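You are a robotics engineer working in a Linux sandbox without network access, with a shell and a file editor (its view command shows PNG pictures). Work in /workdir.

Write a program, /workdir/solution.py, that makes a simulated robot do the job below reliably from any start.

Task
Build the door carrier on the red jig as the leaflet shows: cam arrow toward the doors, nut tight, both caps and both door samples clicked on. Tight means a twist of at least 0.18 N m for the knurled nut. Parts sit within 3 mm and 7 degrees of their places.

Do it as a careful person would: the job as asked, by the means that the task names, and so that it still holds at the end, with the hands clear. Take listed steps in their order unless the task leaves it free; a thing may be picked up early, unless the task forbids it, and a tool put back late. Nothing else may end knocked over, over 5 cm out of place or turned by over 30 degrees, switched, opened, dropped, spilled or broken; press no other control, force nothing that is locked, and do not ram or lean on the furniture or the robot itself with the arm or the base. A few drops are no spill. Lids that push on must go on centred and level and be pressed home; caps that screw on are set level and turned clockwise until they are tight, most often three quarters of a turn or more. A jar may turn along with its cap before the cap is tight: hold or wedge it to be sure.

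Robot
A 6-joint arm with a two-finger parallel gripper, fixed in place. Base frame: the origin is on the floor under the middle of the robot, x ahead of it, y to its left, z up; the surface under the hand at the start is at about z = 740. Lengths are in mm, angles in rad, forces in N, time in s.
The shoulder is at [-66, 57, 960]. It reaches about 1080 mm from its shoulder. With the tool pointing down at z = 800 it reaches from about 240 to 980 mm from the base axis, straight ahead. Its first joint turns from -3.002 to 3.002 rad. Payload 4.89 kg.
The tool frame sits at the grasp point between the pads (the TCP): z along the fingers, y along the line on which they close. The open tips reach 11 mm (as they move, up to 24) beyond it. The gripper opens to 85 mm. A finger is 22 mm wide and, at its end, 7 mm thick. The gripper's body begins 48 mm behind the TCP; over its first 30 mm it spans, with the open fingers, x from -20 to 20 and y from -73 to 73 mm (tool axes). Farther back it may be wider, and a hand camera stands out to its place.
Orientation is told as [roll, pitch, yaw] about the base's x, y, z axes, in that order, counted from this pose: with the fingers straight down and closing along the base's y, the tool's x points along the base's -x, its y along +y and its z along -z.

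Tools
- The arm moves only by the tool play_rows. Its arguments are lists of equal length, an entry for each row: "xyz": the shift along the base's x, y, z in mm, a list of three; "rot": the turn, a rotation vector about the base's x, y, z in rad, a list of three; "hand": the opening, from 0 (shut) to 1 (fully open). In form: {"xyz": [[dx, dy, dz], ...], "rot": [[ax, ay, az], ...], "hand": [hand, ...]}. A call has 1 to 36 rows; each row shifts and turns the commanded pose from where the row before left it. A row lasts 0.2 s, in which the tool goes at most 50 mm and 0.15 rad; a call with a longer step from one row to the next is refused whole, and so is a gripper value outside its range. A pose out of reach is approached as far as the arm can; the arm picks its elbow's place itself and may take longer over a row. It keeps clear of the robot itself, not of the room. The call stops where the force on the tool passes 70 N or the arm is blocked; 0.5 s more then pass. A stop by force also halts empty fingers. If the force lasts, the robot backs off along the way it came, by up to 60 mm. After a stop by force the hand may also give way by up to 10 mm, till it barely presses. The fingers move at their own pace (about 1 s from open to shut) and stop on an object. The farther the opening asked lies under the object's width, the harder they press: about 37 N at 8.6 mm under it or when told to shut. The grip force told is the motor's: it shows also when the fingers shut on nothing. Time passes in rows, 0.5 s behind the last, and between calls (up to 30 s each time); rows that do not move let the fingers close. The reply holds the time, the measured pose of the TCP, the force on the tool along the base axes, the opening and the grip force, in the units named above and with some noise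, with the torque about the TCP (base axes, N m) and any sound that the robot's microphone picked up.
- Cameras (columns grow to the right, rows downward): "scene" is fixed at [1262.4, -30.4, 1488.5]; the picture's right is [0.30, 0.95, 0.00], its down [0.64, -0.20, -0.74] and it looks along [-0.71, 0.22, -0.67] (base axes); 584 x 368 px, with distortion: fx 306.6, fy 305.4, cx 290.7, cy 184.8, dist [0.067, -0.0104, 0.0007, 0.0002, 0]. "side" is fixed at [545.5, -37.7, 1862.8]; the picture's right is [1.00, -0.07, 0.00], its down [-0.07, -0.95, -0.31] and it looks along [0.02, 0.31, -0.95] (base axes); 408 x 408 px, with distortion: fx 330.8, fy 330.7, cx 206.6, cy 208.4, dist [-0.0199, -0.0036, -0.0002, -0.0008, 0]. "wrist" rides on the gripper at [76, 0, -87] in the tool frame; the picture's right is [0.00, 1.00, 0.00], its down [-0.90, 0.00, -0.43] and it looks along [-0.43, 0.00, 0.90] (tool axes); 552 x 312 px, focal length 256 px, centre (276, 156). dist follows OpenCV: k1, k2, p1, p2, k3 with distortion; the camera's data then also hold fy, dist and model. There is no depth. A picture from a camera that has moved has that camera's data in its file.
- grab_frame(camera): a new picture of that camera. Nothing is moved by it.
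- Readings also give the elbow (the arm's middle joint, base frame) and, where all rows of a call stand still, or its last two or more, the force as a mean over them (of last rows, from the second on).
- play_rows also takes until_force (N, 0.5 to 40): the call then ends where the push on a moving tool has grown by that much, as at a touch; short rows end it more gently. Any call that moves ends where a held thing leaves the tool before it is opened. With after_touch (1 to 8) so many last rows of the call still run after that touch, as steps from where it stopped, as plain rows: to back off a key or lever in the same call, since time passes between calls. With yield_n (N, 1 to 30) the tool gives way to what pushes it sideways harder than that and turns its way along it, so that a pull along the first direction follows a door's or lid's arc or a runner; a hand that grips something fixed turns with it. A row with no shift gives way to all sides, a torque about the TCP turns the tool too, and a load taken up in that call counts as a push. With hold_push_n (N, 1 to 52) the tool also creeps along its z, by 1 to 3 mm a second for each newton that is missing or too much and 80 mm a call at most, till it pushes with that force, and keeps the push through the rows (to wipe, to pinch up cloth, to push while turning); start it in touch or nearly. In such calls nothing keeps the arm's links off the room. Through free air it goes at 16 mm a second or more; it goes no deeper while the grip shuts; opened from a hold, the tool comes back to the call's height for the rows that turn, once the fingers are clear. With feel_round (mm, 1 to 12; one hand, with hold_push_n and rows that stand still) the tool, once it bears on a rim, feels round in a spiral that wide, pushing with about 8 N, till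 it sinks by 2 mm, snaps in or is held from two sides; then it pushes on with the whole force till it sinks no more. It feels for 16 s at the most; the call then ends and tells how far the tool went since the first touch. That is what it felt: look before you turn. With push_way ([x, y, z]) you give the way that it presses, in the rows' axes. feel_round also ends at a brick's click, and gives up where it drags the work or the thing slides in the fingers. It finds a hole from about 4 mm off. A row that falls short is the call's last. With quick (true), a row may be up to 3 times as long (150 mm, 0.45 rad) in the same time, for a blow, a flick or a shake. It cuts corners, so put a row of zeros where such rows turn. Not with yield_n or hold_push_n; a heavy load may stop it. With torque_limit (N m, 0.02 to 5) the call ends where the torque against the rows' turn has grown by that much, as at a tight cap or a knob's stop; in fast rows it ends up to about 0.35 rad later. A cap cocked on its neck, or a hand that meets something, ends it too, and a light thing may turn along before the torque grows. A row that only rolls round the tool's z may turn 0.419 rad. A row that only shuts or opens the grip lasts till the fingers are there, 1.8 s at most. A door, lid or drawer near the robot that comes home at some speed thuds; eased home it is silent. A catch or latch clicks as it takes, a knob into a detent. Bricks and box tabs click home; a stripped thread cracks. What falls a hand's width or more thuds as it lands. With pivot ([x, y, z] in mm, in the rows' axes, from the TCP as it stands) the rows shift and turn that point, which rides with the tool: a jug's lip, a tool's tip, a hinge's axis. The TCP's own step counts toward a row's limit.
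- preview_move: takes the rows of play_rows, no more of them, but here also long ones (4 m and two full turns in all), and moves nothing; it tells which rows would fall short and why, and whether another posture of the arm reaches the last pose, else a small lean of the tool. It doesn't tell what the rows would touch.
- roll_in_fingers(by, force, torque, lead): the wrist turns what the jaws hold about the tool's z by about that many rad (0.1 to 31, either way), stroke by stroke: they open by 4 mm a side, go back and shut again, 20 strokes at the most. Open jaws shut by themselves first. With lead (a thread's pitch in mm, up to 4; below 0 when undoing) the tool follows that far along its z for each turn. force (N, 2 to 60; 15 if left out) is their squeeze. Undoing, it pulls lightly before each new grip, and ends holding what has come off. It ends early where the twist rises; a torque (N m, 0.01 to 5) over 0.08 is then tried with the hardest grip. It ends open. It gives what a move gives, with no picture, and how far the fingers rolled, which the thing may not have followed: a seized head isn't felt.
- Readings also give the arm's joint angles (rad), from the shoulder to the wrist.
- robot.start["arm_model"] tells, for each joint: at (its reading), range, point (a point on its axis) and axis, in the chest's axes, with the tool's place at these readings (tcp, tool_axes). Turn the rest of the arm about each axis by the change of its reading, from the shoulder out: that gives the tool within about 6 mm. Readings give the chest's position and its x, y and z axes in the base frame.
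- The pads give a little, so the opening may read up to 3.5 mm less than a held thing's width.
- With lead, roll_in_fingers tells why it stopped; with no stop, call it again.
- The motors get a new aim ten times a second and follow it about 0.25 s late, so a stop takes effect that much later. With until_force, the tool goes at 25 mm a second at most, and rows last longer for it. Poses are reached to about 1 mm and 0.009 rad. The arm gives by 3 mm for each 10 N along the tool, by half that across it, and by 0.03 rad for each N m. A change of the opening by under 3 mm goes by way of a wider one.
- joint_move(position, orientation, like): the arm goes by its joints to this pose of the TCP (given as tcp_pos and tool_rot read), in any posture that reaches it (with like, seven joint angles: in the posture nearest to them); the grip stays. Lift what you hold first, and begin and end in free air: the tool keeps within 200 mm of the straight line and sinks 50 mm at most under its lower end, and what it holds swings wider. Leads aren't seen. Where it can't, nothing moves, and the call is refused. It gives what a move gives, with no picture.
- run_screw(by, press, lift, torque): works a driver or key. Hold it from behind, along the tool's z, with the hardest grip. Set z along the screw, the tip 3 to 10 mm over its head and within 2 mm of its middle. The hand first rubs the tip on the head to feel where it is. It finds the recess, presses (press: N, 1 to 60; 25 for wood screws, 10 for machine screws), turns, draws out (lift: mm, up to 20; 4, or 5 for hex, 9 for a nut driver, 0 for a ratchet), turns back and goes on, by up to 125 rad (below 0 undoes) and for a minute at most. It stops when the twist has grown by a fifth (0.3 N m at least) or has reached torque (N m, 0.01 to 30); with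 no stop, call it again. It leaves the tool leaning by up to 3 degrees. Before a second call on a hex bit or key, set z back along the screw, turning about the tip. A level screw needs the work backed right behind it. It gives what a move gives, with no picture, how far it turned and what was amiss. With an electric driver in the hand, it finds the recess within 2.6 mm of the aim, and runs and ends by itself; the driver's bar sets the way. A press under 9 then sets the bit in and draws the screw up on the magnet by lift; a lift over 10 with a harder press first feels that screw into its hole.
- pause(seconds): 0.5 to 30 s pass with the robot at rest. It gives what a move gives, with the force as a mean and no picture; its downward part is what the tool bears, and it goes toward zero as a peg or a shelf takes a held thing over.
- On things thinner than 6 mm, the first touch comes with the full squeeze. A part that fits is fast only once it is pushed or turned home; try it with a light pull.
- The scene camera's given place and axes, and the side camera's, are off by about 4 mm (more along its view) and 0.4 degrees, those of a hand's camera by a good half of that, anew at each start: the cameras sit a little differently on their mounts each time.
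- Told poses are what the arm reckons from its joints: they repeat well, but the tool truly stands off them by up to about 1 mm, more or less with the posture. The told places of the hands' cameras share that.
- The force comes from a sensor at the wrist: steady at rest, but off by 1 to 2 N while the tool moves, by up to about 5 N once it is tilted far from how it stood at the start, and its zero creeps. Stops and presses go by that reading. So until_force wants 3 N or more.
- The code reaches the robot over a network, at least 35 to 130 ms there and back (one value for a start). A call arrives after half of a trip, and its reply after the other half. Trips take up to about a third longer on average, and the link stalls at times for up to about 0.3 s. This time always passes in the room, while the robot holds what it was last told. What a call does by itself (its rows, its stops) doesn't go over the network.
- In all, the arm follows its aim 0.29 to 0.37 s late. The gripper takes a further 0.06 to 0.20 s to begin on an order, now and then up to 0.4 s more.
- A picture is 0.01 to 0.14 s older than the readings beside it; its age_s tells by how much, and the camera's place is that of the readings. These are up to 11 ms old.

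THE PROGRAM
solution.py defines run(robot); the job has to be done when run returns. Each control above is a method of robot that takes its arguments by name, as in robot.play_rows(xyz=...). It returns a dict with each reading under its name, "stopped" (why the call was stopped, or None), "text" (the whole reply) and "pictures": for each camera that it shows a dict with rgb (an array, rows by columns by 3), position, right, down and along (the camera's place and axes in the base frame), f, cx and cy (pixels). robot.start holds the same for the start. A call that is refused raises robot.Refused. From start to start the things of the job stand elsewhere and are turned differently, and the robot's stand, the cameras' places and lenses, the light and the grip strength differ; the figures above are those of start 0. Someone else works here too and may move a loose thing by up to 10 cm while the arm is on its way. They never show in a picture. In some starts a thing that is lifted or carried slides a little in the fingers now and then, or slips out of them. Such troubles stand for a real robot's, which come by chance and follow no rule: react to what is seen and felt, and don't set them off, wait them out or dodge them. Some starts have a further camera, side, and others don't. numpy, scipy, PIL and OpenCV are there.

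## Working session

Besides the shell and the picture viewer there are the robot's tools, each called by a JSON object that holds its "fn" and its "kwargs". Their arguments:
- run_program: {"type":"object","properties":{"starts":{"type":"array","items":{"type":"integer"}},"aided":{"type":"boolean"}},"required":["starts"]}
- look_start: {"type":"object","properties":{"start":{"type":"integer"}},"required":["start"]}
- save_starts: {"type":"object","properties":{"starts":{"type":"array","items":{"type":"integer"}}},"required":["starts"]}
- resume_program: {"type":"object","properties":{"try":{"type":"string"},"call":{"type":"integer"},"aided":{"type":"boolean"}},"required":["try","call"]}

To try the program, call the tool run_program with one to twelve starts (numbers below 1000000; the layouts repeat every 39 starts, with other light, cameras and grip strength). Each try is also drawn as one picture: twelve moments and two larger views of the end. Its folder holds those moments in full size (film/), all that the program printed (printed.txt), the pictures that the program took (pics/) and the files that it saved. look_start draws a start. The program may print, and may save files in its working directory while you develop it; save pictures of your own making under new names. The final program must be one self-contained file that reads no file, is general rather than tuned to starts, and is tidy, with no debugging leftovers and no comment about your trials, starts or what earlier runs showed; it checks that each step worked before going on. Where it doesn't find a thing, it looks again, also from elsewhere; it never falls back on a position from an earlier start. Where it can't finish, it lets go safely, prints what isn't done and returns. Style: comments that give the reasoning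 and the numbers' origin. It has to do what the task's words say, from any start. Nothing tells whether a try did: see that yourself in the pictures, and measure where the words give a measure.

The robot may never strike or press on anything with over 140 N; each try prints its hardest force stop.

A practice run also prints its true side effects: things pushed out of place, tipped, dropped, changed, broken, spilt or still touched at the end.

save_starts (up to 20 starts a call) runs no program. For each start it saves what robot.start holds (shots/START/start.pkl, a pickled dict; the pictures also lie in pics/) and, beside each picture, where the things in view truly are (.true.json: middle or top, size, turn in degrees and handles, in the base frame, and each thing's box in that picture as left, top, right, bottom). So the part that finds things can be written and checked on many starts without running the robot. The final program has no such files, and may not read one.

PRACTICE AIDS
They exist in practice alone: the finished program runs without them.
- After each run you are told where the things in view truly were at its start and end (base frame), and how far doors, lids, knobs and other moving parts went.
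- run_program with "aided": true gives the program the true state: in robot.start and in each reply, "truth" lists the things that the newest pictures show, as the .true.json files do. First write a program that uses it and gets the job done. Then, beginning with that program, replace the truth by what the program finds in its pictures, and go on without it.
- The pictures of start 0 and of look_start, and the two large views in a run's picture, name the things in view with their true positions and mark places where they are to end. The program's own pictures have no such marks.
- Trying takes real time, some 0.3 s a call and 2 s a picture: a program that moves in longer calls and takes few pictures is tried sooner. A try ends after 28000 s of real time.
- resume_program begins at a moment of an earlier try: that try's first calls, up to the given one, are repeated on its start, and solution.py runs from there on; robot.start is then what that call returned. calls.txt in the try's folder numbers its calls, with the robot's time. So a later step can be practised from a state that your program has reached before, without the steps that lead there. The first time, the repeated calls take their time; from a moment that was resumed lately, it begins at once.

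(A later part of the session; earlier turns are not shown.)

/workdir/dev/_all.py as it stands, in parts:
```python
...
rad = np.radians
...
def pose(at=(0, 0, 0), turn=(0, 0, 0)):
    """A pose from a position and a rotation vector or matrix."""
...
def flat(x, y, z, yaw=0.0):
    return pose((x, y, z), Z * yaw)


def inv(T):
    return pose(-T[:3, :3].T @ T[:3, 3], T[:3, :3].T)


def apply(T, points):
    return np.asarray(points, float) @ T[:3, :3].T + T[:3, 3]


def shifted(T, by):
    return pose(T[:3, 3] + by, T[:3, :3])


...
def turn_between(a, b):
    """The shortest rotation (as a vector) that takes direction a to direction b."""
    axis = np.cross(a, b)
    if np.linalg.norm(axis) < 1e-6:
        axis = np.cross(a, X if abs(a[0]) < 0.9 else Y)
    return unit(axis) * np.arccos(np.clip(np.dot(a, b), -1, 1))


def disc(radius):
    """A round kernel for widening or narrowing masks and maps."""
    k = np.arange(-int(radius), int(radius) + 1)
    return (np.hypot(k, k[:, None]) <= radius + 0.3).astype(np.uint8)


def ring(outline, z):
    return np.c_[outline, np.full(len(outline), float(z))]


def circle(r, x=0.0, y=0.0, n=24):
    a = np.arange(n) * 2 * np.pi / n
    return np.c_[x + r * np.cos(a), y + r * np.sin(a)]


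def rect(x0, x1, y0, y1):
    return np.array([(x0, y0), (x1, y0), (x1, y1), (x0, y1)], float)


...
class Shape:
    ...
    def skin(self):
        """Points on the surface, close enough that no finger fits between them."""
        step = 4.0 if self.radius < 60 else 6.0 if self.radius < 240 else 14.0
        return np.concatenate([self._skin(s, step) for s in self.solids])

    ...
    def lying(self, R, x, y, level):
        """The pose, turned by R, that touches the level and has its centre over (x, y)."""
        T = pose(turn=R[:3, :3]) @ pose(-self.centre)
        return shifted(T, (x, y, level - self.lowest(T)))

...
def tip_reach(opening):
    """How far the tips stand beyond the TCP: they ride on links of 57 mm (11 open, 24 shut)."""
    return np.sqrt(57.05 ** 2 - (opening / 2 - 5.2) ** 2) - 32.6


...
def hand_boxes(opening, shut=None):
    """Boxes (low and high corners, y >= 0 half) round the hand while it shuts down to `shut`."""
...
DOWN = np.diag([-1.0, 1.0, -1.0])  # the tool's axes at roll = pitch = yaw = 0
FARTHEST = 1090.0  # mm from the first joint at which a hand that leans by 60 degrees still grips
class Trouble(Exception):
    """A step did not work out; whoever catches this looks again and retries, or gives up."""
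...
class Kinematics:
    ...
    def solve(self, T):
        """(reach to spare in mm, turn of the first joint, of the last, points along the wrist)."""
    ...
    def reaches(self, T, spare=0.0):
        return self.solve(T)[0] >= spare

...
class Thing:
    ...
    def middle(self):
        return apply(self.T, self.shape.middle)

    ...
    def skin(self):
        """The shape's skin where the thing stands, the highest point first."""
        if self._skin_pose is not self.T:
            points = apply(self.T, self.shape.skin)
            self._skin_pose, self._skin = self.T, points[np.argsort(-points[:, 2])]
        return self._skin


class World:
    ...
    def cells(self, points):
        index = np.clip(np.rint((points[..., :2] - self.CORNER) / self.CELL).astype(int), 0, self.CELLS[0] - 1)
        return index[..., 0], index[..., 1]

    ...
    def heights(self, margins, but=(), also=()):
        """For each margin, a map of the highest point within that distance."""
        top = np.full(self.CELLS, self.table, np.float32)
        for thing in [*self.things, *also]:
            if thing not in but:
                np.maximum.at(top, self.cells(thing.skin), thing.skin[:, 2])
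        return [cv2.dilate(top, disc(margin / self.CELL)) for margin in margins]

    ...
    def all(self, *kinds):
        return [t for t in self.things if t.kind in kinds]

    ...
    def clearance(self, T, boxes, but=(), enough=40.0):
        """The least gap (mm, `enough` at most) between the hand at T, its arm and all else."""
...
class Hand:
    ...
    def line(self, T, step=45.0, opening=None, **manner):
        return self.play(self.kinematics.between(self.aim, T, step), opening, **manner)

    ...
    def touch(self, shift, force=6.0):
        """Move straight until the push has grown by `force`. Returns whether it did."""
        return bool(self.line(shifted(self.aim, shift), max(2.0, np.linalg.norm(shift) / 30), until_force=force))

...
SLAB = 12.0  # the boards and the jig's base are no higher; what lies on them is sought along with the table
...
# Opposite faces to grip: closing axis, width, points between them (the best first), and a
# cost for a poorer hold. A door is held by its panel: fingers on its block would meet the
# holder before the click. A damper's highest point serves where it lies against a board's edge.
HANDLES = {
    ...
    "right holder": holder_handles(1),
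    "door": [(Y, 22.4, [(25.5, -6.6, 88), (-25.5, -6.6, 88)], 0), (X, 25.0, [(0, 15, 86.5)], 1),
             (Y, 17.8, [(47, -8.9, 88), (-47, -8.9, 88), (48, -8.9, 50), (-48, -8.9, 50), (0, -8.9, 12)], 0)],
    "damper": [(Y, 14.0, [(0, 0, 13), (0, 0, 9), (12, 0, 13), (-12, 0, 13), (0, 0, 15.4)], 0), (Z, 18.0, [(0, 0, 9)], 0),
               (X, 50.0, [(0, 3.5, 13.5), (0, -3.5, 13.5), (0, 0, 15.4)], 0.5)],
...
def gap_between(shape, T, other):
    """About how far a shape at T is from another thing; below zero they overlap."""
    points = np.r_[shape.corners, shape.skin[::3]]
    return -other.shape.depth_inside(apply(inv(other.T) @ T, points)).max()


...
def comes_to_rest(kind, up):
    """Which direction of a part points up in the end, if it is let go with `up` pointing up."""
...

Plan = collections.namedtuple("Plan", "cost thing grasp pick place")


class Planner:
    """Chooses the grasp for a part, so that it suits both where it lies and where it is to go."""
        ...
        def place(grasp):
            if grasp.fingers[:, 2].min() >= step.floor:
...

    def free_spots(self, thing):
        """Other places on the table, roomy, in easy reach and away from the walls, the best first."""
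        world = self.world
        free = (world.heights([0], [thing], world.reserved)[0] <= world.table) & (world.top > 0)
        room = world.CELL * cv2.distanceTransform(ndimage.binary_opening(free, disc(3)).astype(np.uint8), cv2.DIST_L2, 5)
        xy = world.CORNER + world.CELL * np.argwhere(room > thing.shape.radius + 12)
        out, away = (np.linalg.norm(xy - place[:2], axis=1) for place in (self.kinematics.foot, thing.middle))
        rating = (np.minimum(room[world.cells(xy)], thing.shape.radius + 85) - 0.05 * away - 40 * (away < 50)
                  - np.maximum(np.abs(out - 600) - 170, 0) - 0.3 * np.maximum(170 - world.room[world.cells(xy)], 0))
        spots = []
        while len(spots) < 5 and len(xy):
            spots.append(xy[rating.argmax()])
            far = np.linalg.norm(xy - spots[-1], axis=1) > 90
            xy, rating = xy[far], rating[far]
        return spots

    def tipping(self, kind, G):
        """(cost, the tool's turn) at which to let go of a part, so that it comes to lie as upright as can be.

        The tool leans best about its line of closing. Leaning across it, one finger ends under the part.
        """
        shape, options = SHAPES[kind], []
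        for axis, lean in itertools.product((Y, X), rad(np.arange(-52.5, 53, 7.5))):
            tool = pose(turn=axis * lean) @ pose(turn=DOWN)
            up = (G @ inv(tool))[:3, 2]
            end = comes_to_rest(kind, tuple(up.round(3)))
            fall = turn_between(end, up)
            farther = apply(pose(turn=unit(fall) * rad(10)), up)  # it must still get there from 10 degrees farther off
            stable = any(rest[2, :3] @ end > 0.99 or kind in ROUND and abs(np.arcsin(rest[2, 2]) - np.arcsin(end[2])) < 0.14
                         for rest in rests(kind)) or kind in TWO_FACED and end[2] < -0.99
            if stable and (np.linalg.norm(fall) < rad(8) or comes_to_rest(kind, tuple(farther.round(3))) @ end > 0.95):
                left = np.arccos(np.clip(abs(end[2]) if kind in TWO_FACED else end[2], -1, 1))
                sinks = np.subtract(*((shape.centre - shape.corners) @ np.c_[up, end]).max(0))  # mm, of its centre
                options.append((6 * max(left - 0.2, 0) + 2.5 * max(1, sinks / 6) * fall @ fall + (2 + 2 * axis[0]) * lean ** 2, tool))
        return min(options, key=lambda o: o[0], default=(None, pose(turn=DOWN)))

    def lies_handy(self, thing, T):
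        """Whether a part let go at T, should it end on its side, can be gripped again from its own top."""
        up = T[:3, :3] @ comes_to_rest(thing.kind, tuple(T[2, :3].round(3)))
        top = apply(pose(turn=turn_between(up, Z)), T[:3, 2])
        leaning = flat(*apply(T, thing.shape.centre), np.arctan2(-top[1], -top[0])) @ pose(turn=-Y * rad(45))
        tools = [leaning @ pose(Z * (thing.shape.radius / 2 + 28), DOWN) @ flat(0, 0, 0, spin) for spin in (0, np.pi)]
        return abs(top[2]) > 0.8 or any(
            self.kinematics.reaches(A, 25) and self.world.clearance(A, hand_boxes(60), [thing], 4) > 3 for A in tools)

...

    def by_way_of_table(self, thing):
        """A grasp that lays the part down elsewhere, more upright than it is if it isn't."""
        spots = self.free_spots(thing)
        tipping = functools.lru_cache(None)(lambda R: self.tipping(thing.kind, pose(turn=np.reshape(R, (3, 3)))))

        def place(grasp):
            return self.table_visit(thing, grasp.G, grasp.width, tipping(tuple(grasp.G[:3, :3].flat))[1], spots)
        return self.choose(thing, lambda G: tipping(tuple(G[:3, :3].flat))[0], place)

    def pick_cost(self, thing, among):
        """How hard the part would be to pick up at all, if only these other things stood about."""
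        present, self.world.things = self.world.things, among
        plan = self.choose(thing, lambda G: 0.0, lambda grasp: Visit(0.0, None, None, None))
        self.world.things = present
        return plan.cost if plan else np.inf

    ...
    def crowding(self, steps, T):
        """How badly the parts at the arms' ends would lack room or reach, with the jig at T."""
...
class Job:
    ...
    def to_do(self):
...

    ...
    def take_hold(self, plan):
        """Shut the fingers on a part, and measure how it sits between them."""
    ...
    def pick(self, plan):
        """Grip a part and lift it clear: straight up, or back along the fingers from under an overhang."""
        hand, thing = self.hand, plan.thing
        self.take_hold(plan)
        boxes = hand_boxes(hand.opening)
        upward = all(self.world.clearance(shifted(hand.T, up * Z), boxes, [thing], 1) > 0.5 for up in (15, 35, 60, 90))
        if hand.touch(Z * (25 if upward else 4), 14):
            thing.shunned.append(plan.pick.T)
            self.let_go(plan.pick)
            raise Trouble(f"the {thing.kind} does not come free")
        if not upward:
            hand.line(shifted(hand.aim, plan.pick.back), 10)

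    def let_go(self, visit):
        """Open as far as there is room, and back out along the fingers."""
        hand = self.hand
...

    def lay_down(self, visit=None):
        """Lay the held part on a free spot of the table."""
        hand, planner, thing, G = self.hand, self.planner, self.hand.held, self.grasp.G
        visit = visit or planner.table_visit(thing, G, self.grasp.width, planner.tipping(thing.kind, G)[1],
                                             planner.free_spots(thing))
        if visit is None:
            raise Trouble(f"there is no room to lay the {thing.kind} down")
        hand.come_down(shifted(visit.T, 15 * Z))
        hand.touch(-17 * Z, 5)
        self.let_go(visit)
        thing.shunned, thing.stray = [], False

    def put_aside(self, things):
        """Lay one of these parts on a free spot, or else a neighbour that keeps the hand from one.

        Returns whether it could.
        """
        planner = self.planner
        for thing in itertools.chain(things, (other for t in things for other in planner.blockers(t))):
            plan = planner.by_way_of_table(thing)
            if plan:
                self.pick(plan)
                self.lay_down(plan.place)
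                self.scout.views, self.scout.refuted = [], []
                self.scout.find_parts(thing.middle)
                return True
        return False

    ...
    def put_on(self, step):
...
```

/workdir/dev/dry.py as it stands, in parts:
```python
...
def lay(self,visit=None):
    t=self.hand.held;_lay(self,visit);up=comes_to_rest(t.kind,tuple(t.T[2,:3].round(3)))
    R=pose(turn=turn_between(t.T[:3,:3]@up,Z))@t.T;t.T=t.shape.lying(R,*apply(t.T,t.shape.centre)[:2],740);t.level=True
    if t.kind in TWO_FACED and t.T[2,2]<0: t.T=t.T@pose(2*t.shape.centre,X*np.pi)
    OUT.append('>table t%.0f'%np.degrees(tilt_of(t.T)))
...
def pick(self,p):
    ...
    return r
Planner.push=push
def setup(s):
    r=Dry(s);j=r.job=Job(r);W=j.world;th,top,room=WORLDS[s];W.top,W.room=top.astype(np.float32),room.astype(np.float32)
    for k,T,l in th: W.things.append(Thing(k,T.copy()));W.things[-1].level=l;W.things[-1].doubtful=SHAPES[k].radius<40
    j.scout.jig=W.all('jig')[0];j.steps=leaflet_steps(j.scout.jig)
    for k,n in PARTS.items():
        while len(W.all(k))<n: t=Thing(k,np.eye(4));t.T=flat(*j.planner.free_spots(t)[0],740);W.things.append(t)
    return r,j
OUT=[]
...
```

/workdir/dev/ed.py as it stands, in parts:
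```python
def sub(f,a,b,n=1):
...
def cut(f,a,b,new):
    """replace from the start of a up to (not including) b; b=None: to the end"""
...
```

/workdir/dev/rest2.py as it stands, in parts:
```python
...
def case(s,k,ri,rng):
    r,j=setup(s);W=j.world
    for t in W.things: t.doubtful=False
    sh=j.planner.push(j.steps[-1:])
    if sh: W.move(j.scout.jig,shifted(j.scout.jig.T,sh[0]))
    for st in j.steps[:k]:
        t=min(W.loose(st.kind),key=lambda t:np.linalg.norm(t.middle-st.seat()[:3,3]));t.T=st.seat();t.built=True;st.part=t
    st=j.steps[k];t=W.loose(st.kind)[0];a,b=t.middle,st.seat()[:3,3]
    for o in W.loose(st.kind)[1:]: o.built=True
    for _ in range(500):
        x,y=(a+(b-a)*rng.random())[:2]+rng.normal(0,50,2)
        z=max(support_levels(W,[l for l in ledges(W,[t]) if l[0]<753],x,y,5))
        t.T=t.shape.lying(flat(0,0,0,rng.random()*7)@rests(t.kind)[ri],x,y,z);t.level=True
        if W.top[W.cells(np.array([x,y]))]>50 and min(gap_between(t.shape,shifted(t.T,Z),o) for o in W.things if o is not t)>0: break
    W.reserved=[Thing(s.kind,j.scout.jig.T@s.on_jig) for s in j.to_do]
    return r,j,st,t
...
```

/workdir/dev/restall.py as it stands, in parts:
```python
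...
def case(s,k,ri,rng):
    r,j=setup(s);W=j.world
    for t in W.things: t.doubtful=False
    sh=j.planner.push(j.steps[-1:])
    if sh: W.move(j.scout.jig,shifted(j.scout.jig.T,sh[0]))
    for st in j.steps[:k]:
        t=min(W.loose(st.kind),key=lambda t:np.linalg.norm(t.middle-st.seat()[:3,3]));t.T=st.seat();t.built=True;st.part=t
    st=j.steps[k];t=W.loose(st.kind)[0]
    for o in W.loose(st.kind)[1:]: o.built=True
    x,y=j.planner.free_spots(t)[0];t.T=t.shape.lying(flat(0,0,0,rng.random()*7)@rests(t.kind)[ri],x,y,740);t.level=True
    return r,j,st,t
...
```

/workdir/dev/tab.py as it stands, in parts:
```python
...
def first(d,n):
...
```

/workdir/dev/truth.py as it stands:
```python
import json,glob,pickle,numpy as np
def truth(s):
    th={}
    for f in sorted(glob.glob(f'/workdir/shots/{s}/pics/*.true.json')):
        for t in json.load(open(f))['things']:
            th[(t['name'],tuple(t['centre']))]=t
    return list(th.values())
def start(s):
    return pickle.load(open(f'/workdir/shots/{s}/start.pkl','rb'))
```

View /workdir/v/a.png

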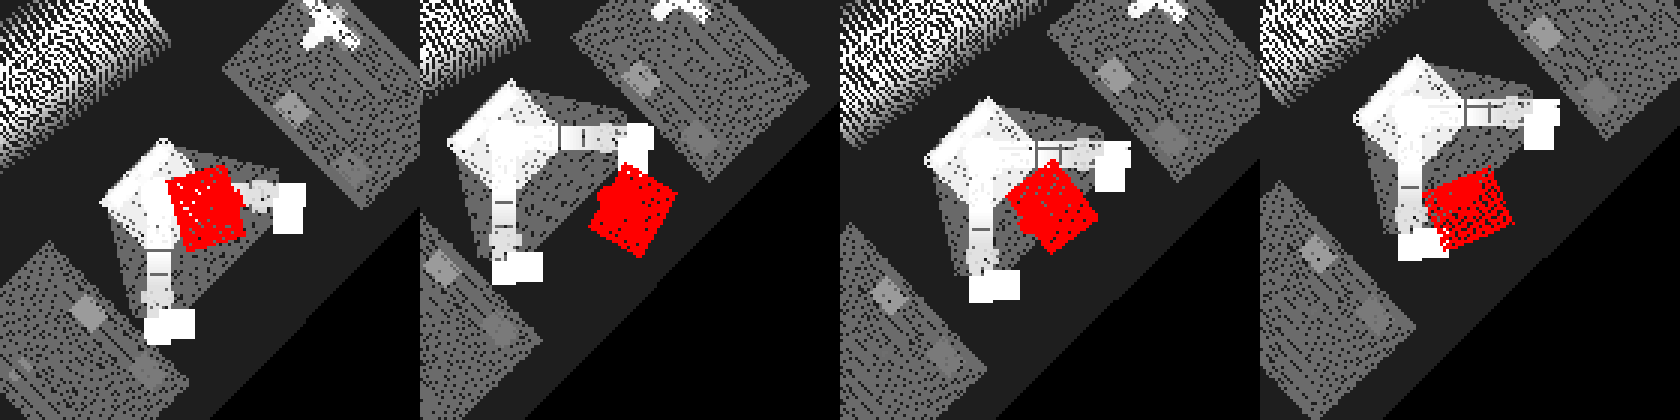

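```bash
cd /workdir/dev; export OMP_NUM_THREADS=1 OPENBLAS_NUM_THREADS=1; cat > e_.py <<'E'
from ed import *
sub('g_grasp','''    def free_spots(self, thing):
        """Other places on the table, roomy, in easy reach and away from the walls, the best first."""
        world = self.world
        free = (world.heights([0], [thing], world.reserved)[0] <= world.table) & (world.top > 0)
        room = world.CELL * cv2.distanceTransform(ndimage.binary_opening(free, disc(3)).astype(np.uint8), cv2.DIST_L2, 5)
        xy = world.CORNER + world.CELL * np.argwhere(room > thing.shape.radius + 12)
        out, away = (np.linalg.norm(xy - place[:2], axis=1) for place in (self.kinematics.foot, thing.middle))
        rating = (np.minimum(room[world.cells(xy)], thing.shape.radius + 85) - 0.05 * away - 40 * (away < 50)
                  - np.maximum(np.abs(out - 600) - 170, 0) - 0.3 * np.maximum(170 - world.room[world.cells(xy)], 0))
        spots = []
        while len(spots) < 5 and len(xy):
            spots.append(xy[rating.argmax()])
            far = np.linalg.norm(xy - spots[-1], axis=1) > 90
            xy, rating = xy[far], rating[far]
        return spots
''','''    def free_spots(self, thing, due=False):
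        """Other places on the table, roomy, in easy reach and away from the walls, the best first.

        A part that is due does not stay there, so at need it may lie where later parts will stand.
        """
        world, spots = self.world, []
        for reserved in [world.reserved] + [()] * due:
            free = (world.heights([0], [thing], reserved)[0] <= world.table) & (world.top > 0)
            room = world.CELL * cv2.distanceTransform(ndimage.binary_opening(free, disc(3)).astype(np.uint8), cv2.DIST_L2, 5)
            xy = world.CORNER + world.CELL * np.argwhere(room > thing.shape.radius + 12)
            out, away = (np.linalg.norm(xy - place[:2], axis=1) for place in (self.kinematics.foot, thing.middle))
            rating = (np.minimum(room[world.cells(xy)], thing.shape.radius + 85) - 0.05 * away - 40 * (away < 50)
                      - np.maximum(np.abs(out - 600) - 170, 0) - 0.3 * np.maximum(170 - world.room[world.cells(xy)], 0))
            rating[out > FARTHEST] = -np.inf
            for _ in range(5):
                for spot in spots:
                    rating[np.linalg.norm(xy - spot, axis=1) < 90] = -np.inf
                if np.isfinite(rating).any():
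                    spots.append(xy[rating.argmax()])
        return spots
''')
sub('g_grasp','''    def by_way_of_table(self, thing):
        """A grasp that lays the part down elsewhere, more upright than it is if it isn't."""
        spots = self.free_spots(thing)
''','''    def by_way_of_table(self, thing, due):
        """A grasp that lays the part down elsewhere, more upright than it is if it isn't."""
        spots = self.free_spots(thing, due)
''')
sub('g_grasp','''    def pick_cost(self, thing, among):''','''    def way_out(self, back):
        """The shortest shift after which the hand can lift its load straight up; at need it backs out."""
        world, hand, thing = self.world, self.hand, self.hand.held
        near = [t for t in world.things if t is not thing and gap_between(thing.shape, thing.T, t) < 120]
        touching = [min(gap_between(thing.shape, thing.T, t), 0) - 1.5 for t in near]

        def free(shift):
            T = shifted(hand.T, shift)
            return (self.kinematics.reaches(T, -5) or shift[2] > 30) and world.clearance(T, hand_boxes(hand.opening), [thing], 1) > 0.5 and all(
                gap_between(thing.shape, T @ hand.grip, t) > least for t, least in zip(near, touching))

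        for shift in [0 * Z, back] + [way for distance in (15, 30, 50, 75) for way in ring(circle(distance, n=12), 0)]:
            if (all(free(shift + up * Z) for up in range(15, 130, 12))
                    and (not shift.any() or all(free(4 * Z + k * shift) for k in (0.3, 0.6, 1)))):
                return shift
        return back

    def pick_cost(self, thing, among):''')
sub('g_grasp','rest[2, :3] @ end > 0.99 or','rest[2, :3] @ end > 0.98 or')
sub('i_job','''        """Grip a part and lift it clear: straight up, or back along the fingers from under an overhang."""
        hand, thing = self.hand, plan.thing
        self.take_hold(plan)
        boxes = hand_boxes(hand.opening)
        upward = all(self.world.clearance(shifted(hand.T, up * Z), boxes, [thing], 1) > 0.5 for up in (15, 35, 60, 90))
        if hand.touch(Z * (25 if upward else 4), 14):
            thing.shunned.append(plan.pick.T)
            self.let_go(plan.pick)
            raise Trouble(f"the {thing.kind} does not come free")
        if not upward:
            hand.line(shifted(hand.aim, plan.pick.back), 10)
''','''        """Grip a part and lift it clear, drawing it out first if it lies under an overhang."""
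        hand, thing = self.hand, plan.thing
        self.take_hold(plan)
        out = self.planner.way_out(plan.pick.back)
        if any(hand.touch(shift, 14) for shift in ([4 * Z, out] if out.any() else [25 * Z])):
            thing.shunned.append(plan.pick.T)
            self.let_go(plan.pick)
            raise Trouble(f"the {thing.kind} does not come free")
''')
sub('i_job','plan = planner.by_way_of_table(thing)','plan = planner.by_way_of_table(thing, thing.kind == self.to_do[0].kind)')
sub('i_job','''                                             planner.free_spots(thing))''','''                                             planner.free_spots(thing, True))''')
E
PYTHONPATH=.:$PYTHONPATH python3 e_.py; cat ed.py; cat >> dry.py <<'E'
E
python3 - <<'E'
import re
s=open('/workdir/dev/dry.py').read()
s=s.replace("Planner.push=push\n","""Planner.push=push
_wo=Planner.way_out
def wo(self,back):
    r=_wo(self,back)
    if r.any(): OUT.append('out %s%s'%(r.round().astype(int).tolist(),'B' if r is back else ''))
    return r
Planner.way_out=wo
""")
open('/workdir/dev/dry.py','w').write(s)
s=open('/workdir/dev/rest2.py').read()
s=s.replace("for o in W.things if o is not t)>0: break","for o in W.things if o is not t)>0 and W.heights([12],[t])[0][W.cells(np.array([x,y]))]<790: break")
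open('/workdir/dev/rest2.py','w').write(s)
E
(timeout 560 python3 rest2.py 12 2,1 "range(1,11)" > /tmp/a.txt 2>&1 &  timeout 560 python3 rest2.py 13 6,3 "range(1,11)" > /tmp/b.txt 2>&1; wait); cat /tmp/a.txt /tmp/b.txt | cut -c1-200
```

```text
def sub(f,a,b,n=1):
    f='/workdir/src/'+f.replace('.py','')+'.py';s=open(f).read();assert s.count(a)>=1,(f,a);assert n==0 or s.count(a)==n,('count',s.count(a),a);open(f,'w').write(s.replace(a,b))
def cut(f,a,b,new):
    """replace from the start of a up to (not including) b; b=None: to the end"""
    f='/workdir/src/'+f.replace('.py','')+'.py';s=open(f).read();assert s.count(a)==1,(s.count(a),a);i=s.index(a);j=len(s) if b is None else s.index(b,i+1);open(f,'w').write(s[:i]+new+s[j:])
1 door [ 0.  -0.9  0.5] 3.3 l59/0; out [-38, 9, 23]B   | cpu3
2 door [ 0.  -0.9  0.5] 6.2 l63/30   | cpu3
3 door [ 0.  -0.9  0.5] 3.3 l59/0   | cpu4
4 door [ 0.  -0.9  0.5] PUSH 15 l0 left 0.0; 2.8 l59/0   | cpu3
5 door [ 0.  -0.9  0.5] PUSH 45 l0 left 0.0; 3.3 l29/30; >t0   | cpu12
6 door [ 0.  -0.9  0.5] 3.1 l60/15; out [-7, 13, 0]  {'line_updoor': np.float64(-0.8)} | cpu4
7 door [ 0.  -0.9  0.5] 3.6 l60/15   | cpu4
8 door [ 0.  -0.9  0.5] 3.5 l60/15; out [-13, 7, 0]  {'line_updoor': np.float64(-0.4)} | cpu2
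9 door [ 0.  -0.9  0.5] TROUBLE no grip takes the do   | cpu3
10 door [ 0.  -0.9  0.5] PUSH 15 l0 left 0.0; TROUBLE no grip takes the do   | cpu2
1 door [ 0.   0.9 -0.4] 14.3 l22/37; >t92; 15.4 l43/37; >t92; 15.1 l43/37; >t92; 15.4 l43/37; >t92 TROUBLE no grip takes the do  | cpu31
2 door [ 0.   0.9 -0.4] 10.1 l23/0; >t90; 4.4 l45/45; >t0   | cpu8
3 door [ 0.   0.9 -0.4] 10.1 l8/15; >t90; 4.5 l45/45; >t0   | cpu10
4 door [ 0.   0.9 -0.4] PUSH 15 l0 left 0.0; 15.9 l37/52; out [5, -26, 36]B; >t92; 9.7 l2/0; >t90; 4.7 l45/45; >t0   | cpu14
5 door [ 0.   0.9 -0.4] PUSH 45 l0 left 0.0; 10.1 l23/0; >t90; 4.4 l45/45; >t0   | cpu11
6 door [ 0.   0.9 -0.4] 14.9 l22/37; out [-7, 13, 0]; >t92; 13.0 l13/15; >t90; 10.4 l15/15; >t90; 4.4 l45/45 TROUBLE no grip takes the do  | cpu15
7 door [ 0.   0.9 -0.4] 15.7 l22/37; out [-7, 13, 0]; >t92; TROUBLE no grip takes the do   | cpu5
8 door [ 0.   0.9 -0.4] TROUBLE no grip takes the do   | cpu17
9 door [ 0.   0.9 -0.4] 10.0 l23/0; out [-13, -12, 41]B; >t90; 4.5 l45/45; >t0; 1.8 l15/15; >t0; 1.8 l15/15 TROUBLE no grip takes the do  | cpu27
10 door [ 0.   0.9 -0.4] PUSH 15 l0 left 0.0; 16.4 l22/37; out [6, 15, 42]B; >t92; 13.2 l13/15; >t90; 13.1 l15/15; >t90 TROUBLE no grip takes the do  | cpu18
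1 door [0. 1. 0.] 4.5 l45/45; >t0   | cpu11
2 door [0. 1. 0.] 4.8 l60/30; out [30, 0, 0]; >t0  {'lay_downdoor': np.float64(-2.3)} | cpu9
3 door [0. 1. 0.] 4.3 l45/45; >t0   | cpu5
4 door [0. 1. 0.] PUSH 15 l0 left 0.0; 9.7 l0/0; out [30, 0, 0]; >t90; 4.4 l45/45; >t0   | cpu8
5 door [0. 1. 0.] PUSH 45 l0 left 0.0; 4.5 l45/45; >t0   | cpu7
6 door [0. 1. 0.] 9.7 l0/0; out [-15, -26, 0]; >t90; 4.5 l45/45; >t0  {'lay_downdoor': np.float64(-0.6)} | cpu7
7 door [0. 1. 0.] TROUBLE no grip takes the do   | cpu1
8 door [0. 1. 0.] 4.5 l45/45; >t0   | cpu6
9 door [0. 1. 0.] 9.7 l0/0; out [-8, -13, 0]; >t90; 4.5 l45/45; >t0; 1.8 l15/15; >t0; 1.8 l15/15 TROUBLE no grip takes the do {'lay_downdoor': np.float64(-1.0)} | cpu28
10 door [0. 1. 0.] PUSH 15 l0 left 0.0; TROUBLE no grip takes the do   | cpu0
1 door [ 0.  0. -1.] 15.2 l60/38; >t89; 5.1 l54/45; >t1; 2.5 l29/30   | cpu10
2 door [ 0.  0. -1.] 16.3 l45/45; out [0, 15, 0]; >t90; 4.1 l61/30; >t1   | cpu16
3 door [ 0.  0. -1.] 14.7 l45/45; >t90; 5.7 l48/52; >t1   | cpu14
4 door [ 0.  0. -1.] PUSH 15 l0 left 0.0; 18.7 l0/45; >t112; 10.6 l8/23; >t92; 9.7 l2/0; >t90; 4.4 l45/45 >table t0  | cpu22
5 door [ 0.  0. -1.] PUSH 45 l0 left 0.0; 12.7 l30/52; >t92; 4.5 l47/45; >t0   | cpu12
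6 door [ 0.  0. -1.] 14.6 l45/45; out [0, -30, 0]; >t90; 4.7 l53/45; >t1   | cpu9
7 door [ 0.  0. -1.] 16.0 l45/37; >t92; TROUBLE no grip takes the do   | cpu6
8 door [ 0.  0. -1.] 14.7 l45/45; >t90; 4.8 l48/52; >t1   | cpu12
9 door [ 0.  0. -1.] 16.4 l45/45; >t90; 5.7 l61/45   | cpu11
10 door [ 0.  0. -1.] PUSH 15 l0 left 0.0; 18.8 l0/45; >t112; 13.6 l8/23; >t92; 14.1 l28/23; >t92; 13.2 l13/15 TROUBLE no grip takes the do  | cpu24
```

```bash
cd /workdir/dev; export OMP_NUM_THREADS=1 OPENBLAS_NUM_THREADS=1; cat > r_.py <<'E'
from rest2 import *
def topview(W,t,spots,size=460):
    h=W.heights([5])[0];c=W.cells(np.array([450,450.]));k=150
    im=np.clip((h-740)*1.5+60*(h>741)+30*(W.top>0),0,255).astype(np.uint8);im=cv2.cvtColor(im,cv2.COLOR_GRAY2BGR)
    im[W.cells(t.skin)]=(0,0,255)
    im[W.cells(circle(1000,*W.kinematics.foot[:2],n=400))]=(0,255,255)
    for s in spots: cv2.circle(im,tuple(int(v) for v in W.cells(s)[::-1]),3,(0,255,0),-1)
    return cv2.resize(im[c[0]-k:c[0]+k,c[1]-k:c[1]+k][::-1,::-1],(size,size),interpolation=0)
ims=[]
for s,ri in ((1,1),(7,6),(9,1),(10,6)):
    r,j,st,t=case(s,12,ri,np.random.default_rng(s));W=j.world
    try: j.put_on(st)
    except Trouble: pass
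    sp=j.planner.free_spots(t,True)
    print(s,t.middle.round(),np.linalg.norm((t.middle-j.hand.kinematics.foot)[:2]).round(),'pick',j.planner.pick_cost(t,W.things),j.planner.crowding([st],j.scout.jig.T))
    ims.append(topview(W,t,sp))
cv2.imwrite('/workdir/v/a.png',np.hstack(ims))
E
python3 r_.py
```

```text
1 [493. 897. 783.] 996.0 pick 2.7190196435061527 0.0
7 [604. 402. 783.] 676.0 pick 1.5302546366328413 0.0
9 [533. 833. 790.] 958.0 pick 1.6611483169971166 0.0
10 [573. 818. 790.] 966.0 pick 1.6611483187081957 0.0
```

View /workdir/v/a.png

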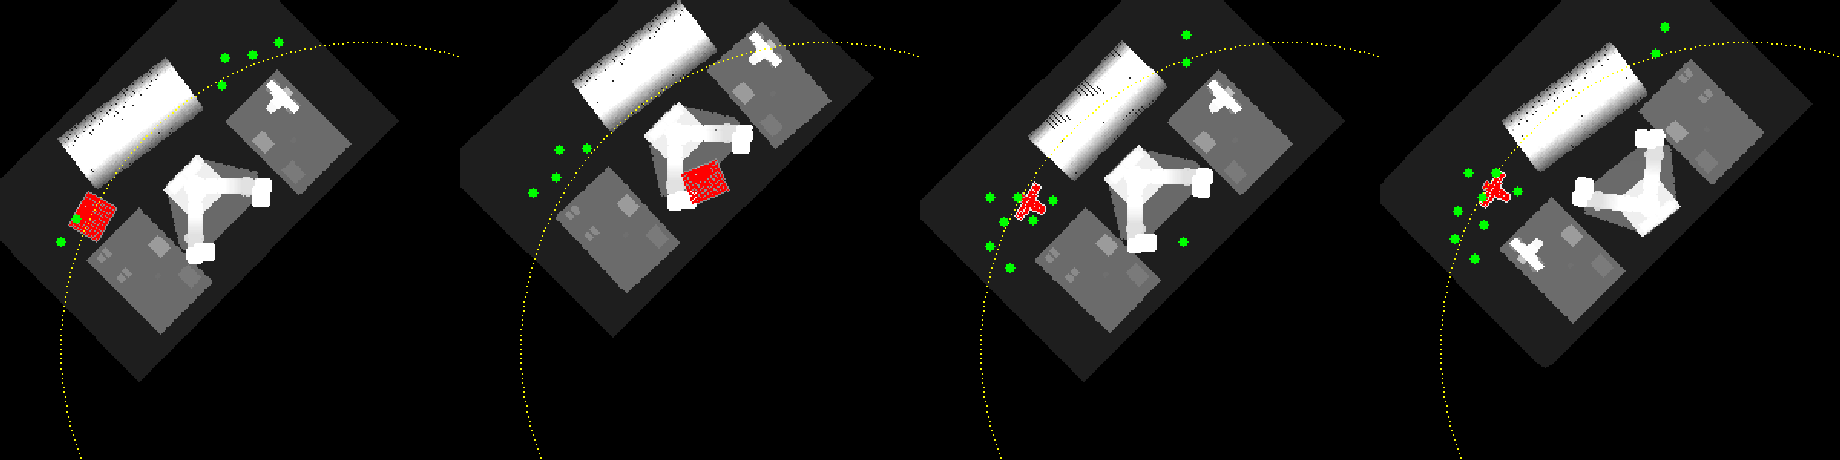

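```bash
cd /workdir/dev; export OMP_NUM_THREADS=1 OPENBLAS_NUM_THREADS=1; cat > e_.py <<'E'
from ed import *
cut('g_grasp','    def free_spots(self','    def tipping(self','''    def free_spots(self, thing, due=False):
        """Other places on the table and the boards, roomy, in easy reach and away from the walls, the best first.

        A part that is due does not stay there, so at need it may lie where later parts will stand.
        """
        world, spots = self.world, []
        for reserved in [world.reserved] + [()] * due:
            heights = world.heights([8], [thing], reserved)[0] + 1e3 * (world.top <= 0)
            room = world.CELL * sum(cv2.distanceTransform((np.abs(heights - level) < 0.5).astype(np.uint8), cv2.DIST_L2, 5)
                                    for level in (world.table, world.table + SLAB))
            xy = world.CORNER + world.CELL * np.argwhere(room > min(thing.shape.radius + 8, 45))
            out, away = (np.linalg.norm(xy - place[:2], axis=1) for place in (self.kinematics.foot, thing.middle))
            rating = (np.minimum(room[world.cells(xy)], thing.shape.radius + 85) - 0.05 * away - 40 * (away < 50)
                      - np.maximum(np.abs(out - 600) - 170, 0) - 0.3 * np.maximum(170 - world.room[world.cells(xy)], 0))
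            rating[out > FARTHEST] = -np.inf
            for _ in range(7):
                for spot in spots:
                    rating[np.linalg.norm(xy - spot.at[:2], axis=1) < 70] = -np.inf
                if np.isfinite(rating).any():
                    best = xy[rating.argmax()]
                    spots.append(Spot(np.r_[best, heights[world.cells(best)]], heights))
        return spots

''')
sub('g_grasp','''Plan = collections.namedtuple("Plan", "cost thing grasp pick place")
''','''Plan = collections.namedtuple("Plan", "cost thing grasp pick place")
Spot = collections.namedtuple("Spot", "at heights")  # a point on a level face, and the map of what stands round it
''')
cut('g_grasp','    def lies_handy(self','    def by_way_of_table','''    def has_room(self, shape, T, spot):
        """Whether a part at T is clear of what stands round the spot, and borne where it is low."""
        points = apply(T, shape.skin[::3])
        under = spot.heights[self.world.cells(points)]
        return (under < points[:, 2] + 0.5).all() and (under[points[:, 2] < spot.at[2] + 6] > spot.at[2] - 0.5).all()

    def lies_handy(self, thing, T):
        """Whether a part that lies at T, should that be on its side, can be gripped from its own top."""
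        top = T[:3, 2]
        leaning = flat(*apply(T, thing.shape.centre), np.arctan2(-top[1], -top[0])) @ pose(turn=-Y * rad(45))
        tools = [leaning @ pose(Z * (thing.shape.radius / 2 + 28), DOWN) @ flat(0, 0, 0, spin) for spin in (0, np.pi)]
        return abs(top[2]) > 0.8 or any(
            self.kinematics.reaches(A, 25) and self.world.clearance(A, hand_boxes(60), [thing], 4) > 3 for A in tools)

    def table_visit(self, thing, G, width, tool, spots):
        """The best Visit that lays the part, held as G says, on a free spot, with the tool leaning as given."""
        best, shape, half = None, thing.shape, width / 2 + 12.5  # to the outside of a finger that has let go
        held = tool @ inv(G)
        fallen = pose(turn=turn_between(held[:3, :3] @ comes_to_rest(thing.kind, tuple(held[2, :3].round(3))), Z)) @ held
        for k, spot in enumerate(spots):
            for yaw in rad(np.arange(0, 360, 30)):
                T, end = (shape.lying(flat(0, 0, 0, yaw) @ R, *spot.at) for R in (held, fallen))
                lacking = spot.at[2] + 1 - apply(T @ G, ring(rect(-11, 11, -half, half), tip_reach(width)))[:, 2].min()
                cost = 0.15 * k + 0.1 * abs(self.kinematics.solve(T @ G)[2]) + 0.3 * max(lacking, 0)
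                if lacking < 4 and (not best or cost < best.cost) and all(self.has_room(shape, at, spot) for at in (T, end)):
                    visit = self.visit(thing, shifted(T @ G, Z * max(lacking, 0)), width, (5,))
                    cost += 3 * (visit is None or not self.lies_handy(thing, end))
                    if visit and (not best or visit.cost + cost < best.cost):
                        best, visit.cost = visit, visit.cost + cost
            if best and best.cost < 0.15 * k + 0.6:
                break
        return best

''')
sub('i_job','"""Lay the held part on a free spot of the table."""','"""Lay the held part on a free spot."""')
E
PYTHONPATH=.:$PYTHONPATH python3 e_.py; sed -i 's/t.T=t.shape.lying(R,\*apply(t.T,t.shape.centre)\[:2\],740)/t.T=t.shape.lying(R,*apply(t.T,t.shape.centre)[:2],752 if t.shape.lowest(t.T)>748 else 740)/; s/t.T=flat(\*j.planner.free_spots(t)\[0\],740)/t.T=flat(*j.planner.free_spots(t)[0].at)/' dry.py; sed -i 's/x,y=j.planner.free_spots(t)\[0\];/x,y,z=j.planner.free_spots(t)[0].at;/; s/,x,y,740)/,x,y,z)/' restall.py
(timeout 560 python3 rest2.py 12 2,1 "range(1,11)" > /tmp/a.txt 2>&1 &  timeout 560 python3 rest2.py 13 6,3 "range(1,11)" > /tmp/b.txt 2>&1; wait); cat /tmp/a.txt /tmp/b.txt | cut -c1-200 | sed 's/np.float64//; s/PUSH [0-9]* l0 left 0.0; //'
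```

```text
1 door [ 0.  -0.9  0.5] 3.3 l59/0; out [-38, 9, 23]B   | cpu3
2 door [ 0.  -0.9  0.5] 6.2 l63/30   | cpu2
3 door [ 0.  -0.9  0.5] 3.3 l59/0   | cpu2
4 door [ 0.  -0.9  0.5] 2.8 l59/0   | cpu2
5 door [ 0.  -0.9  0.5] 3.3 l29/30; >t0   | cpu7
6 door [ 0.  -0.9  0.5] 3.1 l60/15; out [-7, 13, 0]  {'line_updoor': (-0.8)} | cpu2
7 door [ 0.  -0.9  0.5] 3.6 l60/15   | cpu4
8 door [ 0.  -0.9  0.5] 3.5 l60/15; out [-13, 7, 0]  {'line_updoor': (-0.4)} | cpu2
9 door [ 0.  -0.9  0.5] TROUBLE no grip takes the do   | cpu3
10 door [ 0.  -0.9  0.5] TROUBLE no grip takes the do   | cpu2
1 door [ 0.   0.9 -0.4] 10.0 l23/0; >t90; 4.4 l45/45; >t0   | cpu10
2 door [ 0.   0.9 -0.4] 10.0 l23/0; >t90; 4.4 l45/45; >t0   | cpu8
3 door [ 0.   0.9 -0.4] 10.0 l23/0; >t90; 4.7 l45/45; >t0   | cpu8
4 door [ 0.   0.9 -0.4] 12.9 l37/52; out [5, -26, 36]B; >t92; 4.5 l47/45; >t0   | cpu10
5 door [ 0.   0.9 -0.4] 10.0 l23/0; >t90; 4.4 l45/45; >t0   | cpu8
6 door [ 0.   0.9 -0.4] 12.0 l22/37; out [-7, 13, 0]; >t92; 4.5 l47/45; >t0   | cpu10
7 door [ 0.   0.9 -0.4] 13.0 l7/23; out [-7, 13, 0]; >t92; 4.6 l47/45; >t0   | cpu12
8 door [ 0.   0.9 -0.4] TROUBLE no grip takes the do   | cpu4
9 door [ 0.   0.9 -0.4] 10.0 l23/0; out [-13, -12, 41]B; >t90; 4.4 l45/45; >t0   | cpu8
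10 door [ 0.   0.9 -0.4] 13.3 l22/37; out [6, 15, 42]B; >t92; 4.5 l47/45; >t0  {'reach lay_down': (-8.001911357563813)} | cpu9
1 door [0. 1. 0.] 4.4 l45/45; >t0   | cpu5
2 door [0. 1. 0.] 4.8 l60/30; out [30, 0, 0]; >t0  {'lay_downdoor': (-2.0)} | cpu4
3 door [0. 1. 0.] 4.3 l45/45; >t0   | cpu5
4 door [0. 1. 0.] 9.7 l0/0; out [30, 0, 0]; >t90; 9.7 l0/0; >t90; 4.4 l45/45; >t0   | cpu7
5 door [0. 1. 0.] 4.4 l45/45; >t0   | cpu6
6 door [0. 1. 0.] 9.7 l0/0; out [-15, -26, 0]; >t90; 4.4 l45/45; >t0  {'lay_downdoor': (-0.6)} | cpu10
7 door [0. 1. 0.] TROUBLE no grip takes the do   | cpu1
8 door [0. 1. 0.] 4.4 l45/45; >t0   | cpu5
9 door [0. 1. 0.] 9.8 l0/0; out [-8, -13, 0]; >t90; 4.4 l45/45; >t0  {'lay_downdoor': (-1.0)} | cpu10
10 door [0. 1. 0.] TROUBLE no grip takes the do   | cpu0
1 door [ 0.  0. -1.] 15.2 l60/38; >t89; 5.8 l61/45   | cpu10
2 door [ 0.  0. -1.] 15.7 l0/45; out [0, 0, 45]B; >t112; 10.0 l22/0; >t90; 4.3 l45/45; >t0  {'lay_downdoor': (-1.3)} | cpu9
3 door [ 0.  0. -1.] 12.5 l30/52; >t92; 4.5 l47/45; >t0   | cpu8
4 door [ 0.  0. -1.] 15.7 l0/45; >t112; 9.9 l22/0; >t90; 4.4 l45/45; >t0   | cpu7
5 door [ 0.  0. -1.] 12.7 l30/52; >t92; 4.5 l47/45; >t0   | cpu11
6 door [ 0.  0. -1.] 14.7 l60/38; out [-38, 9, 22]B; >t89; 5.4 l61/45   | cpu9
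7 door [ 0.  0. -1.] 14.6 l15/37; >t113; 10.7 l23/0; >t90; 4.4 l45/45; >t0   | cpu18
8 door [ 0.  0. -1.] 13.0 l45/37; >t92; 4.5 l47/45; >t0   | cpu11
9 door [ 0.  0. -1.] 16.2 l45/45; >t90; 5.8 l61/45   | cpu11
10 door [ 0.  0. -1.] 15.7 l0/45; >t112; 9.9 l22/0; >t90; 4.4 l45/45; >t0   | cpu9
```

```bash
cd /workdir/dev; export OMP_NUM_THREADS=1 OPENBLAS_NUM_THREADS=1; cat > e_.py <<'E'
from ed import *
sub('g_grasp','''(X, 25.0, [(0, 15, 86.5)], 1),
''','''(X, 25.0, [(0, 15, 86.5)], 1),
             (X, 20.5, [(0, 36, 86.5)], 1.5), (Z, 15.0, [(0, 36, 86.5)], 2),
''')
sub('g_grasp','''A door is held by its panel: fingers on its block would meet the
# holder before the click. A damper's''','''A door goes on held by its panel: fingers on its block or tongue would
# meet the holder before the click. A damper's''')
E
PYTHONPATH=.:$PYTHONPATH python3 e_.py
cat > f_.sh <<'E'
cut -c1-170 | sed 's/np.float64//; s/PUSH [0-9]* l[0-9]* left 0.0; //; s/TROUBLE no grip takes the ../NOGRIP/'
E
( (timeout 100 python3 rest2.py 12 1 "[8,4,6]"; timeout 100 python3 rest2.py 13 6 "[7,10]"; timeout 360 python3 rest2.py 2 1,3 "range(1,9)" )> /tmp/a.txt 2>&1 &  timeout 560 python3 rest2.py 8 0,1,2,3,4,5,6 "range(1,5)" > /tmp/b.txt 2>&1; wait); cat /tmp/a.txt /tmp/b.txt | bash f_.sh
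```

```text
8 door [ 0.   0.9 -0.4] 10.9 l23/0; out [-13, 7, 0]; >t90; 4.3 l45/45; >t0  {'lay_downdoor': (-0.6)} | cpu14
4 door [ 0.   0.9 -0.4] 12.9 l37/52; out [5, -26, 36]B; >t92; 4.5 l47/45; >t0   | cpu9
6 door [ 0.   0.9 -0.4] 12.0 l22/37; out [-7, 13, 0]; >t92; 4.5 l47/45; >t0   | cpu10
7 door [0. 1. 0.] 11.7 l0/0; out [0, 0, 45]B; >t90; 4.4 l45/45; >t0  {'lay_downdoor': (-4.4)} | cpu15
10 door [0. 1. 0.] NOGRIP   | cpu2
1 damper [0. 1. 0.] 8.8 l0/0; >t90; 3.2 l30/38; >t0   | cpu15
2 damper [0. 1. 0.] 3.4 l30/38; >t0   | cpu6
3 damper [0. 1. 0.] 11.9 l45/22; out [26, -19, 32]B; >t90; 3.2 l30/38; >t0   | cpu4
4 damper [0. 1. 0.] 11.7 l22/15; out [-16, 6, 42]B; >t89; 3.3 l44/30; >t1   | cpu9
5 damper [0. 1. 0.] 9.6 l15/15; >t90; 3.5 l30/38; >t0   | cpu5
6 damper [0. 1. 0.] 3.2 l30/38; >t0   | cpu4
7 damper [0. 1. 0.] 3.3 l30/38; >t0; 1.3 l15/8; >t1   | cpu8
8 damper [0. 1. 0.] 3.2 l30/38; >t0   | cpu4
1 damper [ 0.  0. -1.] 12.9 l30/52; >t89; 6.0 l44/45   | cpu8
2 damper [ 0.  0. -1.] 14.3 l45/38; out [-25, -19, 32]B; >t89; 5.9 l44/45   | cpu7
3 damper [ 0.  0. -1.] 19.7 l45/52; out [-19, -26, 32]B; >t90; 3.2 l30/38; >t0   | cpu5
4 damper [ 0.  0. -1.] NOGRIP   | cpu2
5 damper [ 0.  0. -1.] 16.8 l45/52; out [-13, 29, 32]B; >t90; 3.2 l30/38; >t0   | cpu27
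6 damper [ 0.  0. -1.] 17.5 l30/52; >t90; 3.5 l30/38; >t0   | cpu29
7 damper [ 0.  0. -1.] 11.9 l30/52; >t89; 2.3 l44/30; >t1   | cpu6
8 damper [ 0.  0. -1.] 11.9 l45/38; >t89; 6.0 l44/45   | cpu6
1 right holder [0. 0. 1.]    | cpu3
2 right holder [0. 0. 1.]    | cpu1
3 right holder [0. 0. 1.] 6.1 l45/45; out [-28, -15, 32]B   | cpu1
4 right holder [0. 0. 1.] PUSH 15 l0 left 0.0   | cpu2
1 right holder [0. 1. 0.] 5.8 l15/52; >t1   | cpu12
2 right holder [0. 1. 0.] 5.7 l0/52; >t0   | cpu5
3 right holder [0. 1. 0.] 8.6 l45/52; out [-28, -15, 32]B; >t0   | cpu3
4 right holder [0. 1. 0.] NOGRIP   | cpu2
1 right holder [ 0. -1.  0.] 6.6 l0/52; >t0   | cpu28
2 right holder [ 0. -1.  0.] 6.8 l0/52; >t0   | cpu10
3 right holder [ 0. -1.  0.] 9.4 l45/52; out [-28, -15, 32]B; >t0   | cpu3
4 right holder [ 0. -1.  0.] NOGRIP   | cpu1
1 right holder [ 0.  0. -1.] 11.1 l45/38; >t89; 4.2 l59/30   | cpu6
2 right holder [ 0.  0. -1.] 11.0 l30/52; >t89; 4.1 l59/30   | cpu3
3 right holder [ 0.  0. -1.] 13.5 l45/37; out [-28, -15, 32]B; >t89; 4.6 l44/45   | cpu3
4 right holder [ 0.  0. -1.] 11.2 l30/52; >t89; 4.7 l44/45   | cpu5
1 right holder [1. 0. 0.] 4.8 l45/45   | cpu3
2 right holder [1. 0. 0.] 4.6 l45/45   | cpu2
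3 right holder [1. 0. 0.] 9.6 l45/52; out [-15, 28, 32]B; >t0   | cpu4
4 right holder [1. 0. 0.] 7.9 l15/52; >t2   | cpu5
1 right holder [-1.  0.  0.] 3.0 l30/45; >t1   | cpu4
2 right holder [-1.  0.  0.] 6.3 l0/52; >t0   | cpu3
3 right holder [-1.  0.  0.] 5.4 l45/45   | cpu2
4 right holder [-1.  0.  0.] 8.2 l15/52; >t2   | cpu5
Traceback (most recent call last):
  File "/workdir/dev/rest2.py", line 23, in <module>
    rng=np.random.default_rng(s);OUT.clear();t0=time.time();r,j,st,t=case(s,k,ri,rng)
                                                                     ~~~~^^^^^^^^^^^^
  File "/workdir/dev/rest2.py", line 15, in case
    t.T=t.shape.lying(flat(0,0,0,rng.random()*7)@rests(t.kind)[ri],x,y,z);t.level=True
                                                 ~~~~~~~~~~~~~^^^^
IndexError: list index out of range
```

```bash
cd /workdir/dev; export OMP_NUM_THREADS=1 OPENBLAS_NUM_THREADS=1; cat > e_.py <<'E'
from ed import *
cut('g_grasp','    def way_out(self','    def pick_cost','''    def way_out(self, back):
        """The shortest shift after which the hand can lift its load straight up; at need it backs out."""
        world, hand, thing = self.world, self.hand, self.hand.held
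        gaps = {t: gap_between(thing.shape, thing.T, t) for t in world.things if t is not thing}

        def free(shift):
            """The load keeps 3 mm clear, or about as clear as it lies."""
            T = shifted(hand.T, shift)
            return world.clearance(T, hand_boxes(hand.opening), [thing], 1) > 0.5 and all(
                gap_between(thing.shape, T @ hand.grip, t) > min(3, gap - 1.5) for t, gap in gaps.items() if gap < 120)

        for shift in [0 * Z, back] + [way for distance in (15, 30, 50, 75) for way in ring(circle(distance, n=12), 0)]:
            if (self.kinematics.reaches(shifted(hand.T, shift), -2) and all(free(shift + up * Z) for up in range(15, 130, 8))
                    and (not shift.any() or all(free(4 * Z + k * shift) for k in (0.3, 0.6, 1)))):
                return shift
        return back

''')
E
PYTHONPATH=.:$PYTHONPATH python3 e_.py
(timeout 570 python3 dry.py $(seq 0 2 38) > /tmp/a.txt 2>&1 &  timeout 570 python3 dry.py $(seq 1 2 38) > /tmp/b.txt 2>&1; wait); cat /tmp/a.txt /tmp/b.txt | sed 's/np.float64//; s/ l[0-9]* left 0.0//' | cut -c1-210
```

```text
0 damper 1.2 l19/0; cam 1.1 l21/0  | 556s cpu36
2 nut 1.4 l20/15; bush 3.4 l9/30; bush 5.4 l2/45  | 549s cpu45
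4 damper 12.0 l45/38; >table t89; damper 5.9 l44/45; PUSH 15  | 616s cpu41
6   | 536s cpu31
8   | 559s cpu26
10 cap 12.4 l30/45; >table t91; cap 2.6 l31/30; >table t1; PUSH 15  | 635s cpu30
12 damper 4.1 l15/15  | 564s cpu27
14 nut 7.1 l45/45  | 571s cpu23
16 door 0.3 l0/0; >table t0; cam 7.0 l38/38; PUSH 75; door 0.3 l0/0; >table t0; door 0.7 l15/8; >table t1 {'reach line_up': (-8.077620173136665)} | 676s cpu44
18 door 0.3 l0/0; >table t0; damper 3.8 l15/15; door 0.8 l15/8; >table t1; nut 3.0 l30/30; bush 4.3 l30/30  | 625s cpu30
20   | 571s cpu22
22 damper 4.0 l30/30; door 1.1 l15/8; >table t1; cap 3.1 l30/30  | 621s cpu33
24 bush 2.4 l15/8; >table t1  | 588s cpu32
26 damper 6.1 l45/45  | 574s cpu26
28   | 556s cpu41
30 damper 6.2 l45/45; out [11, -30, 32]B  | 529s cpu41
1 cap 3.0 l30/30  | 564s cpu42
3 damper 12.3 l30/52; >table t89; damper 6.0 l44/45; nut 1.5 l34/0; cap 12.4 l30/45; >table t91; cap 2.6 l31/30; >table t1  | 646s cpu45
5 cap 3.6 l30/30; out [-1, 22, 39]B; PUSH 45  | 618s cpu43
7 damper 4.0 l30/30; door 1.8 l30/23; >table t1; nut 4.3 l30/30  | 582s cpu37
9 cap 2.8 l30/30  | 554s cpu27
11 nut 3.5 l30/30; out [-5, -22, 39]B; bush 5.8 l30/30; PUSH 75 {'reach line_up': (-8.772302361398033)} | 601s cpu31
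13 damper 3.9 l15/52; >table t0; bush 3.1 l22/15  | 590s cpu25
15   | 545s cpu25
17   | 559s cpu24
19 damper 3.9 l15/15; cap 4.2 l3/45; door 0.5 l0/0; >table t0; cap 1.6 l23/15; PUSH 30  | 634s cpu35
21   | 529s cpu21
23   | 533s cpu24
25   | 555s cpu24
27 damper 9.4 l0/0; >table t90; damper 3.2 l30/38; >table t0; bush 4.0 l11/30; cap 3.9 l6/52; >table t0  | 675s cpu44
29   | 532s cpu43
31 damper 1.6 l15/8; out [-8, 8, 43]B; >table t1; bush 4.4 l8/8  | 582s cpu50
```

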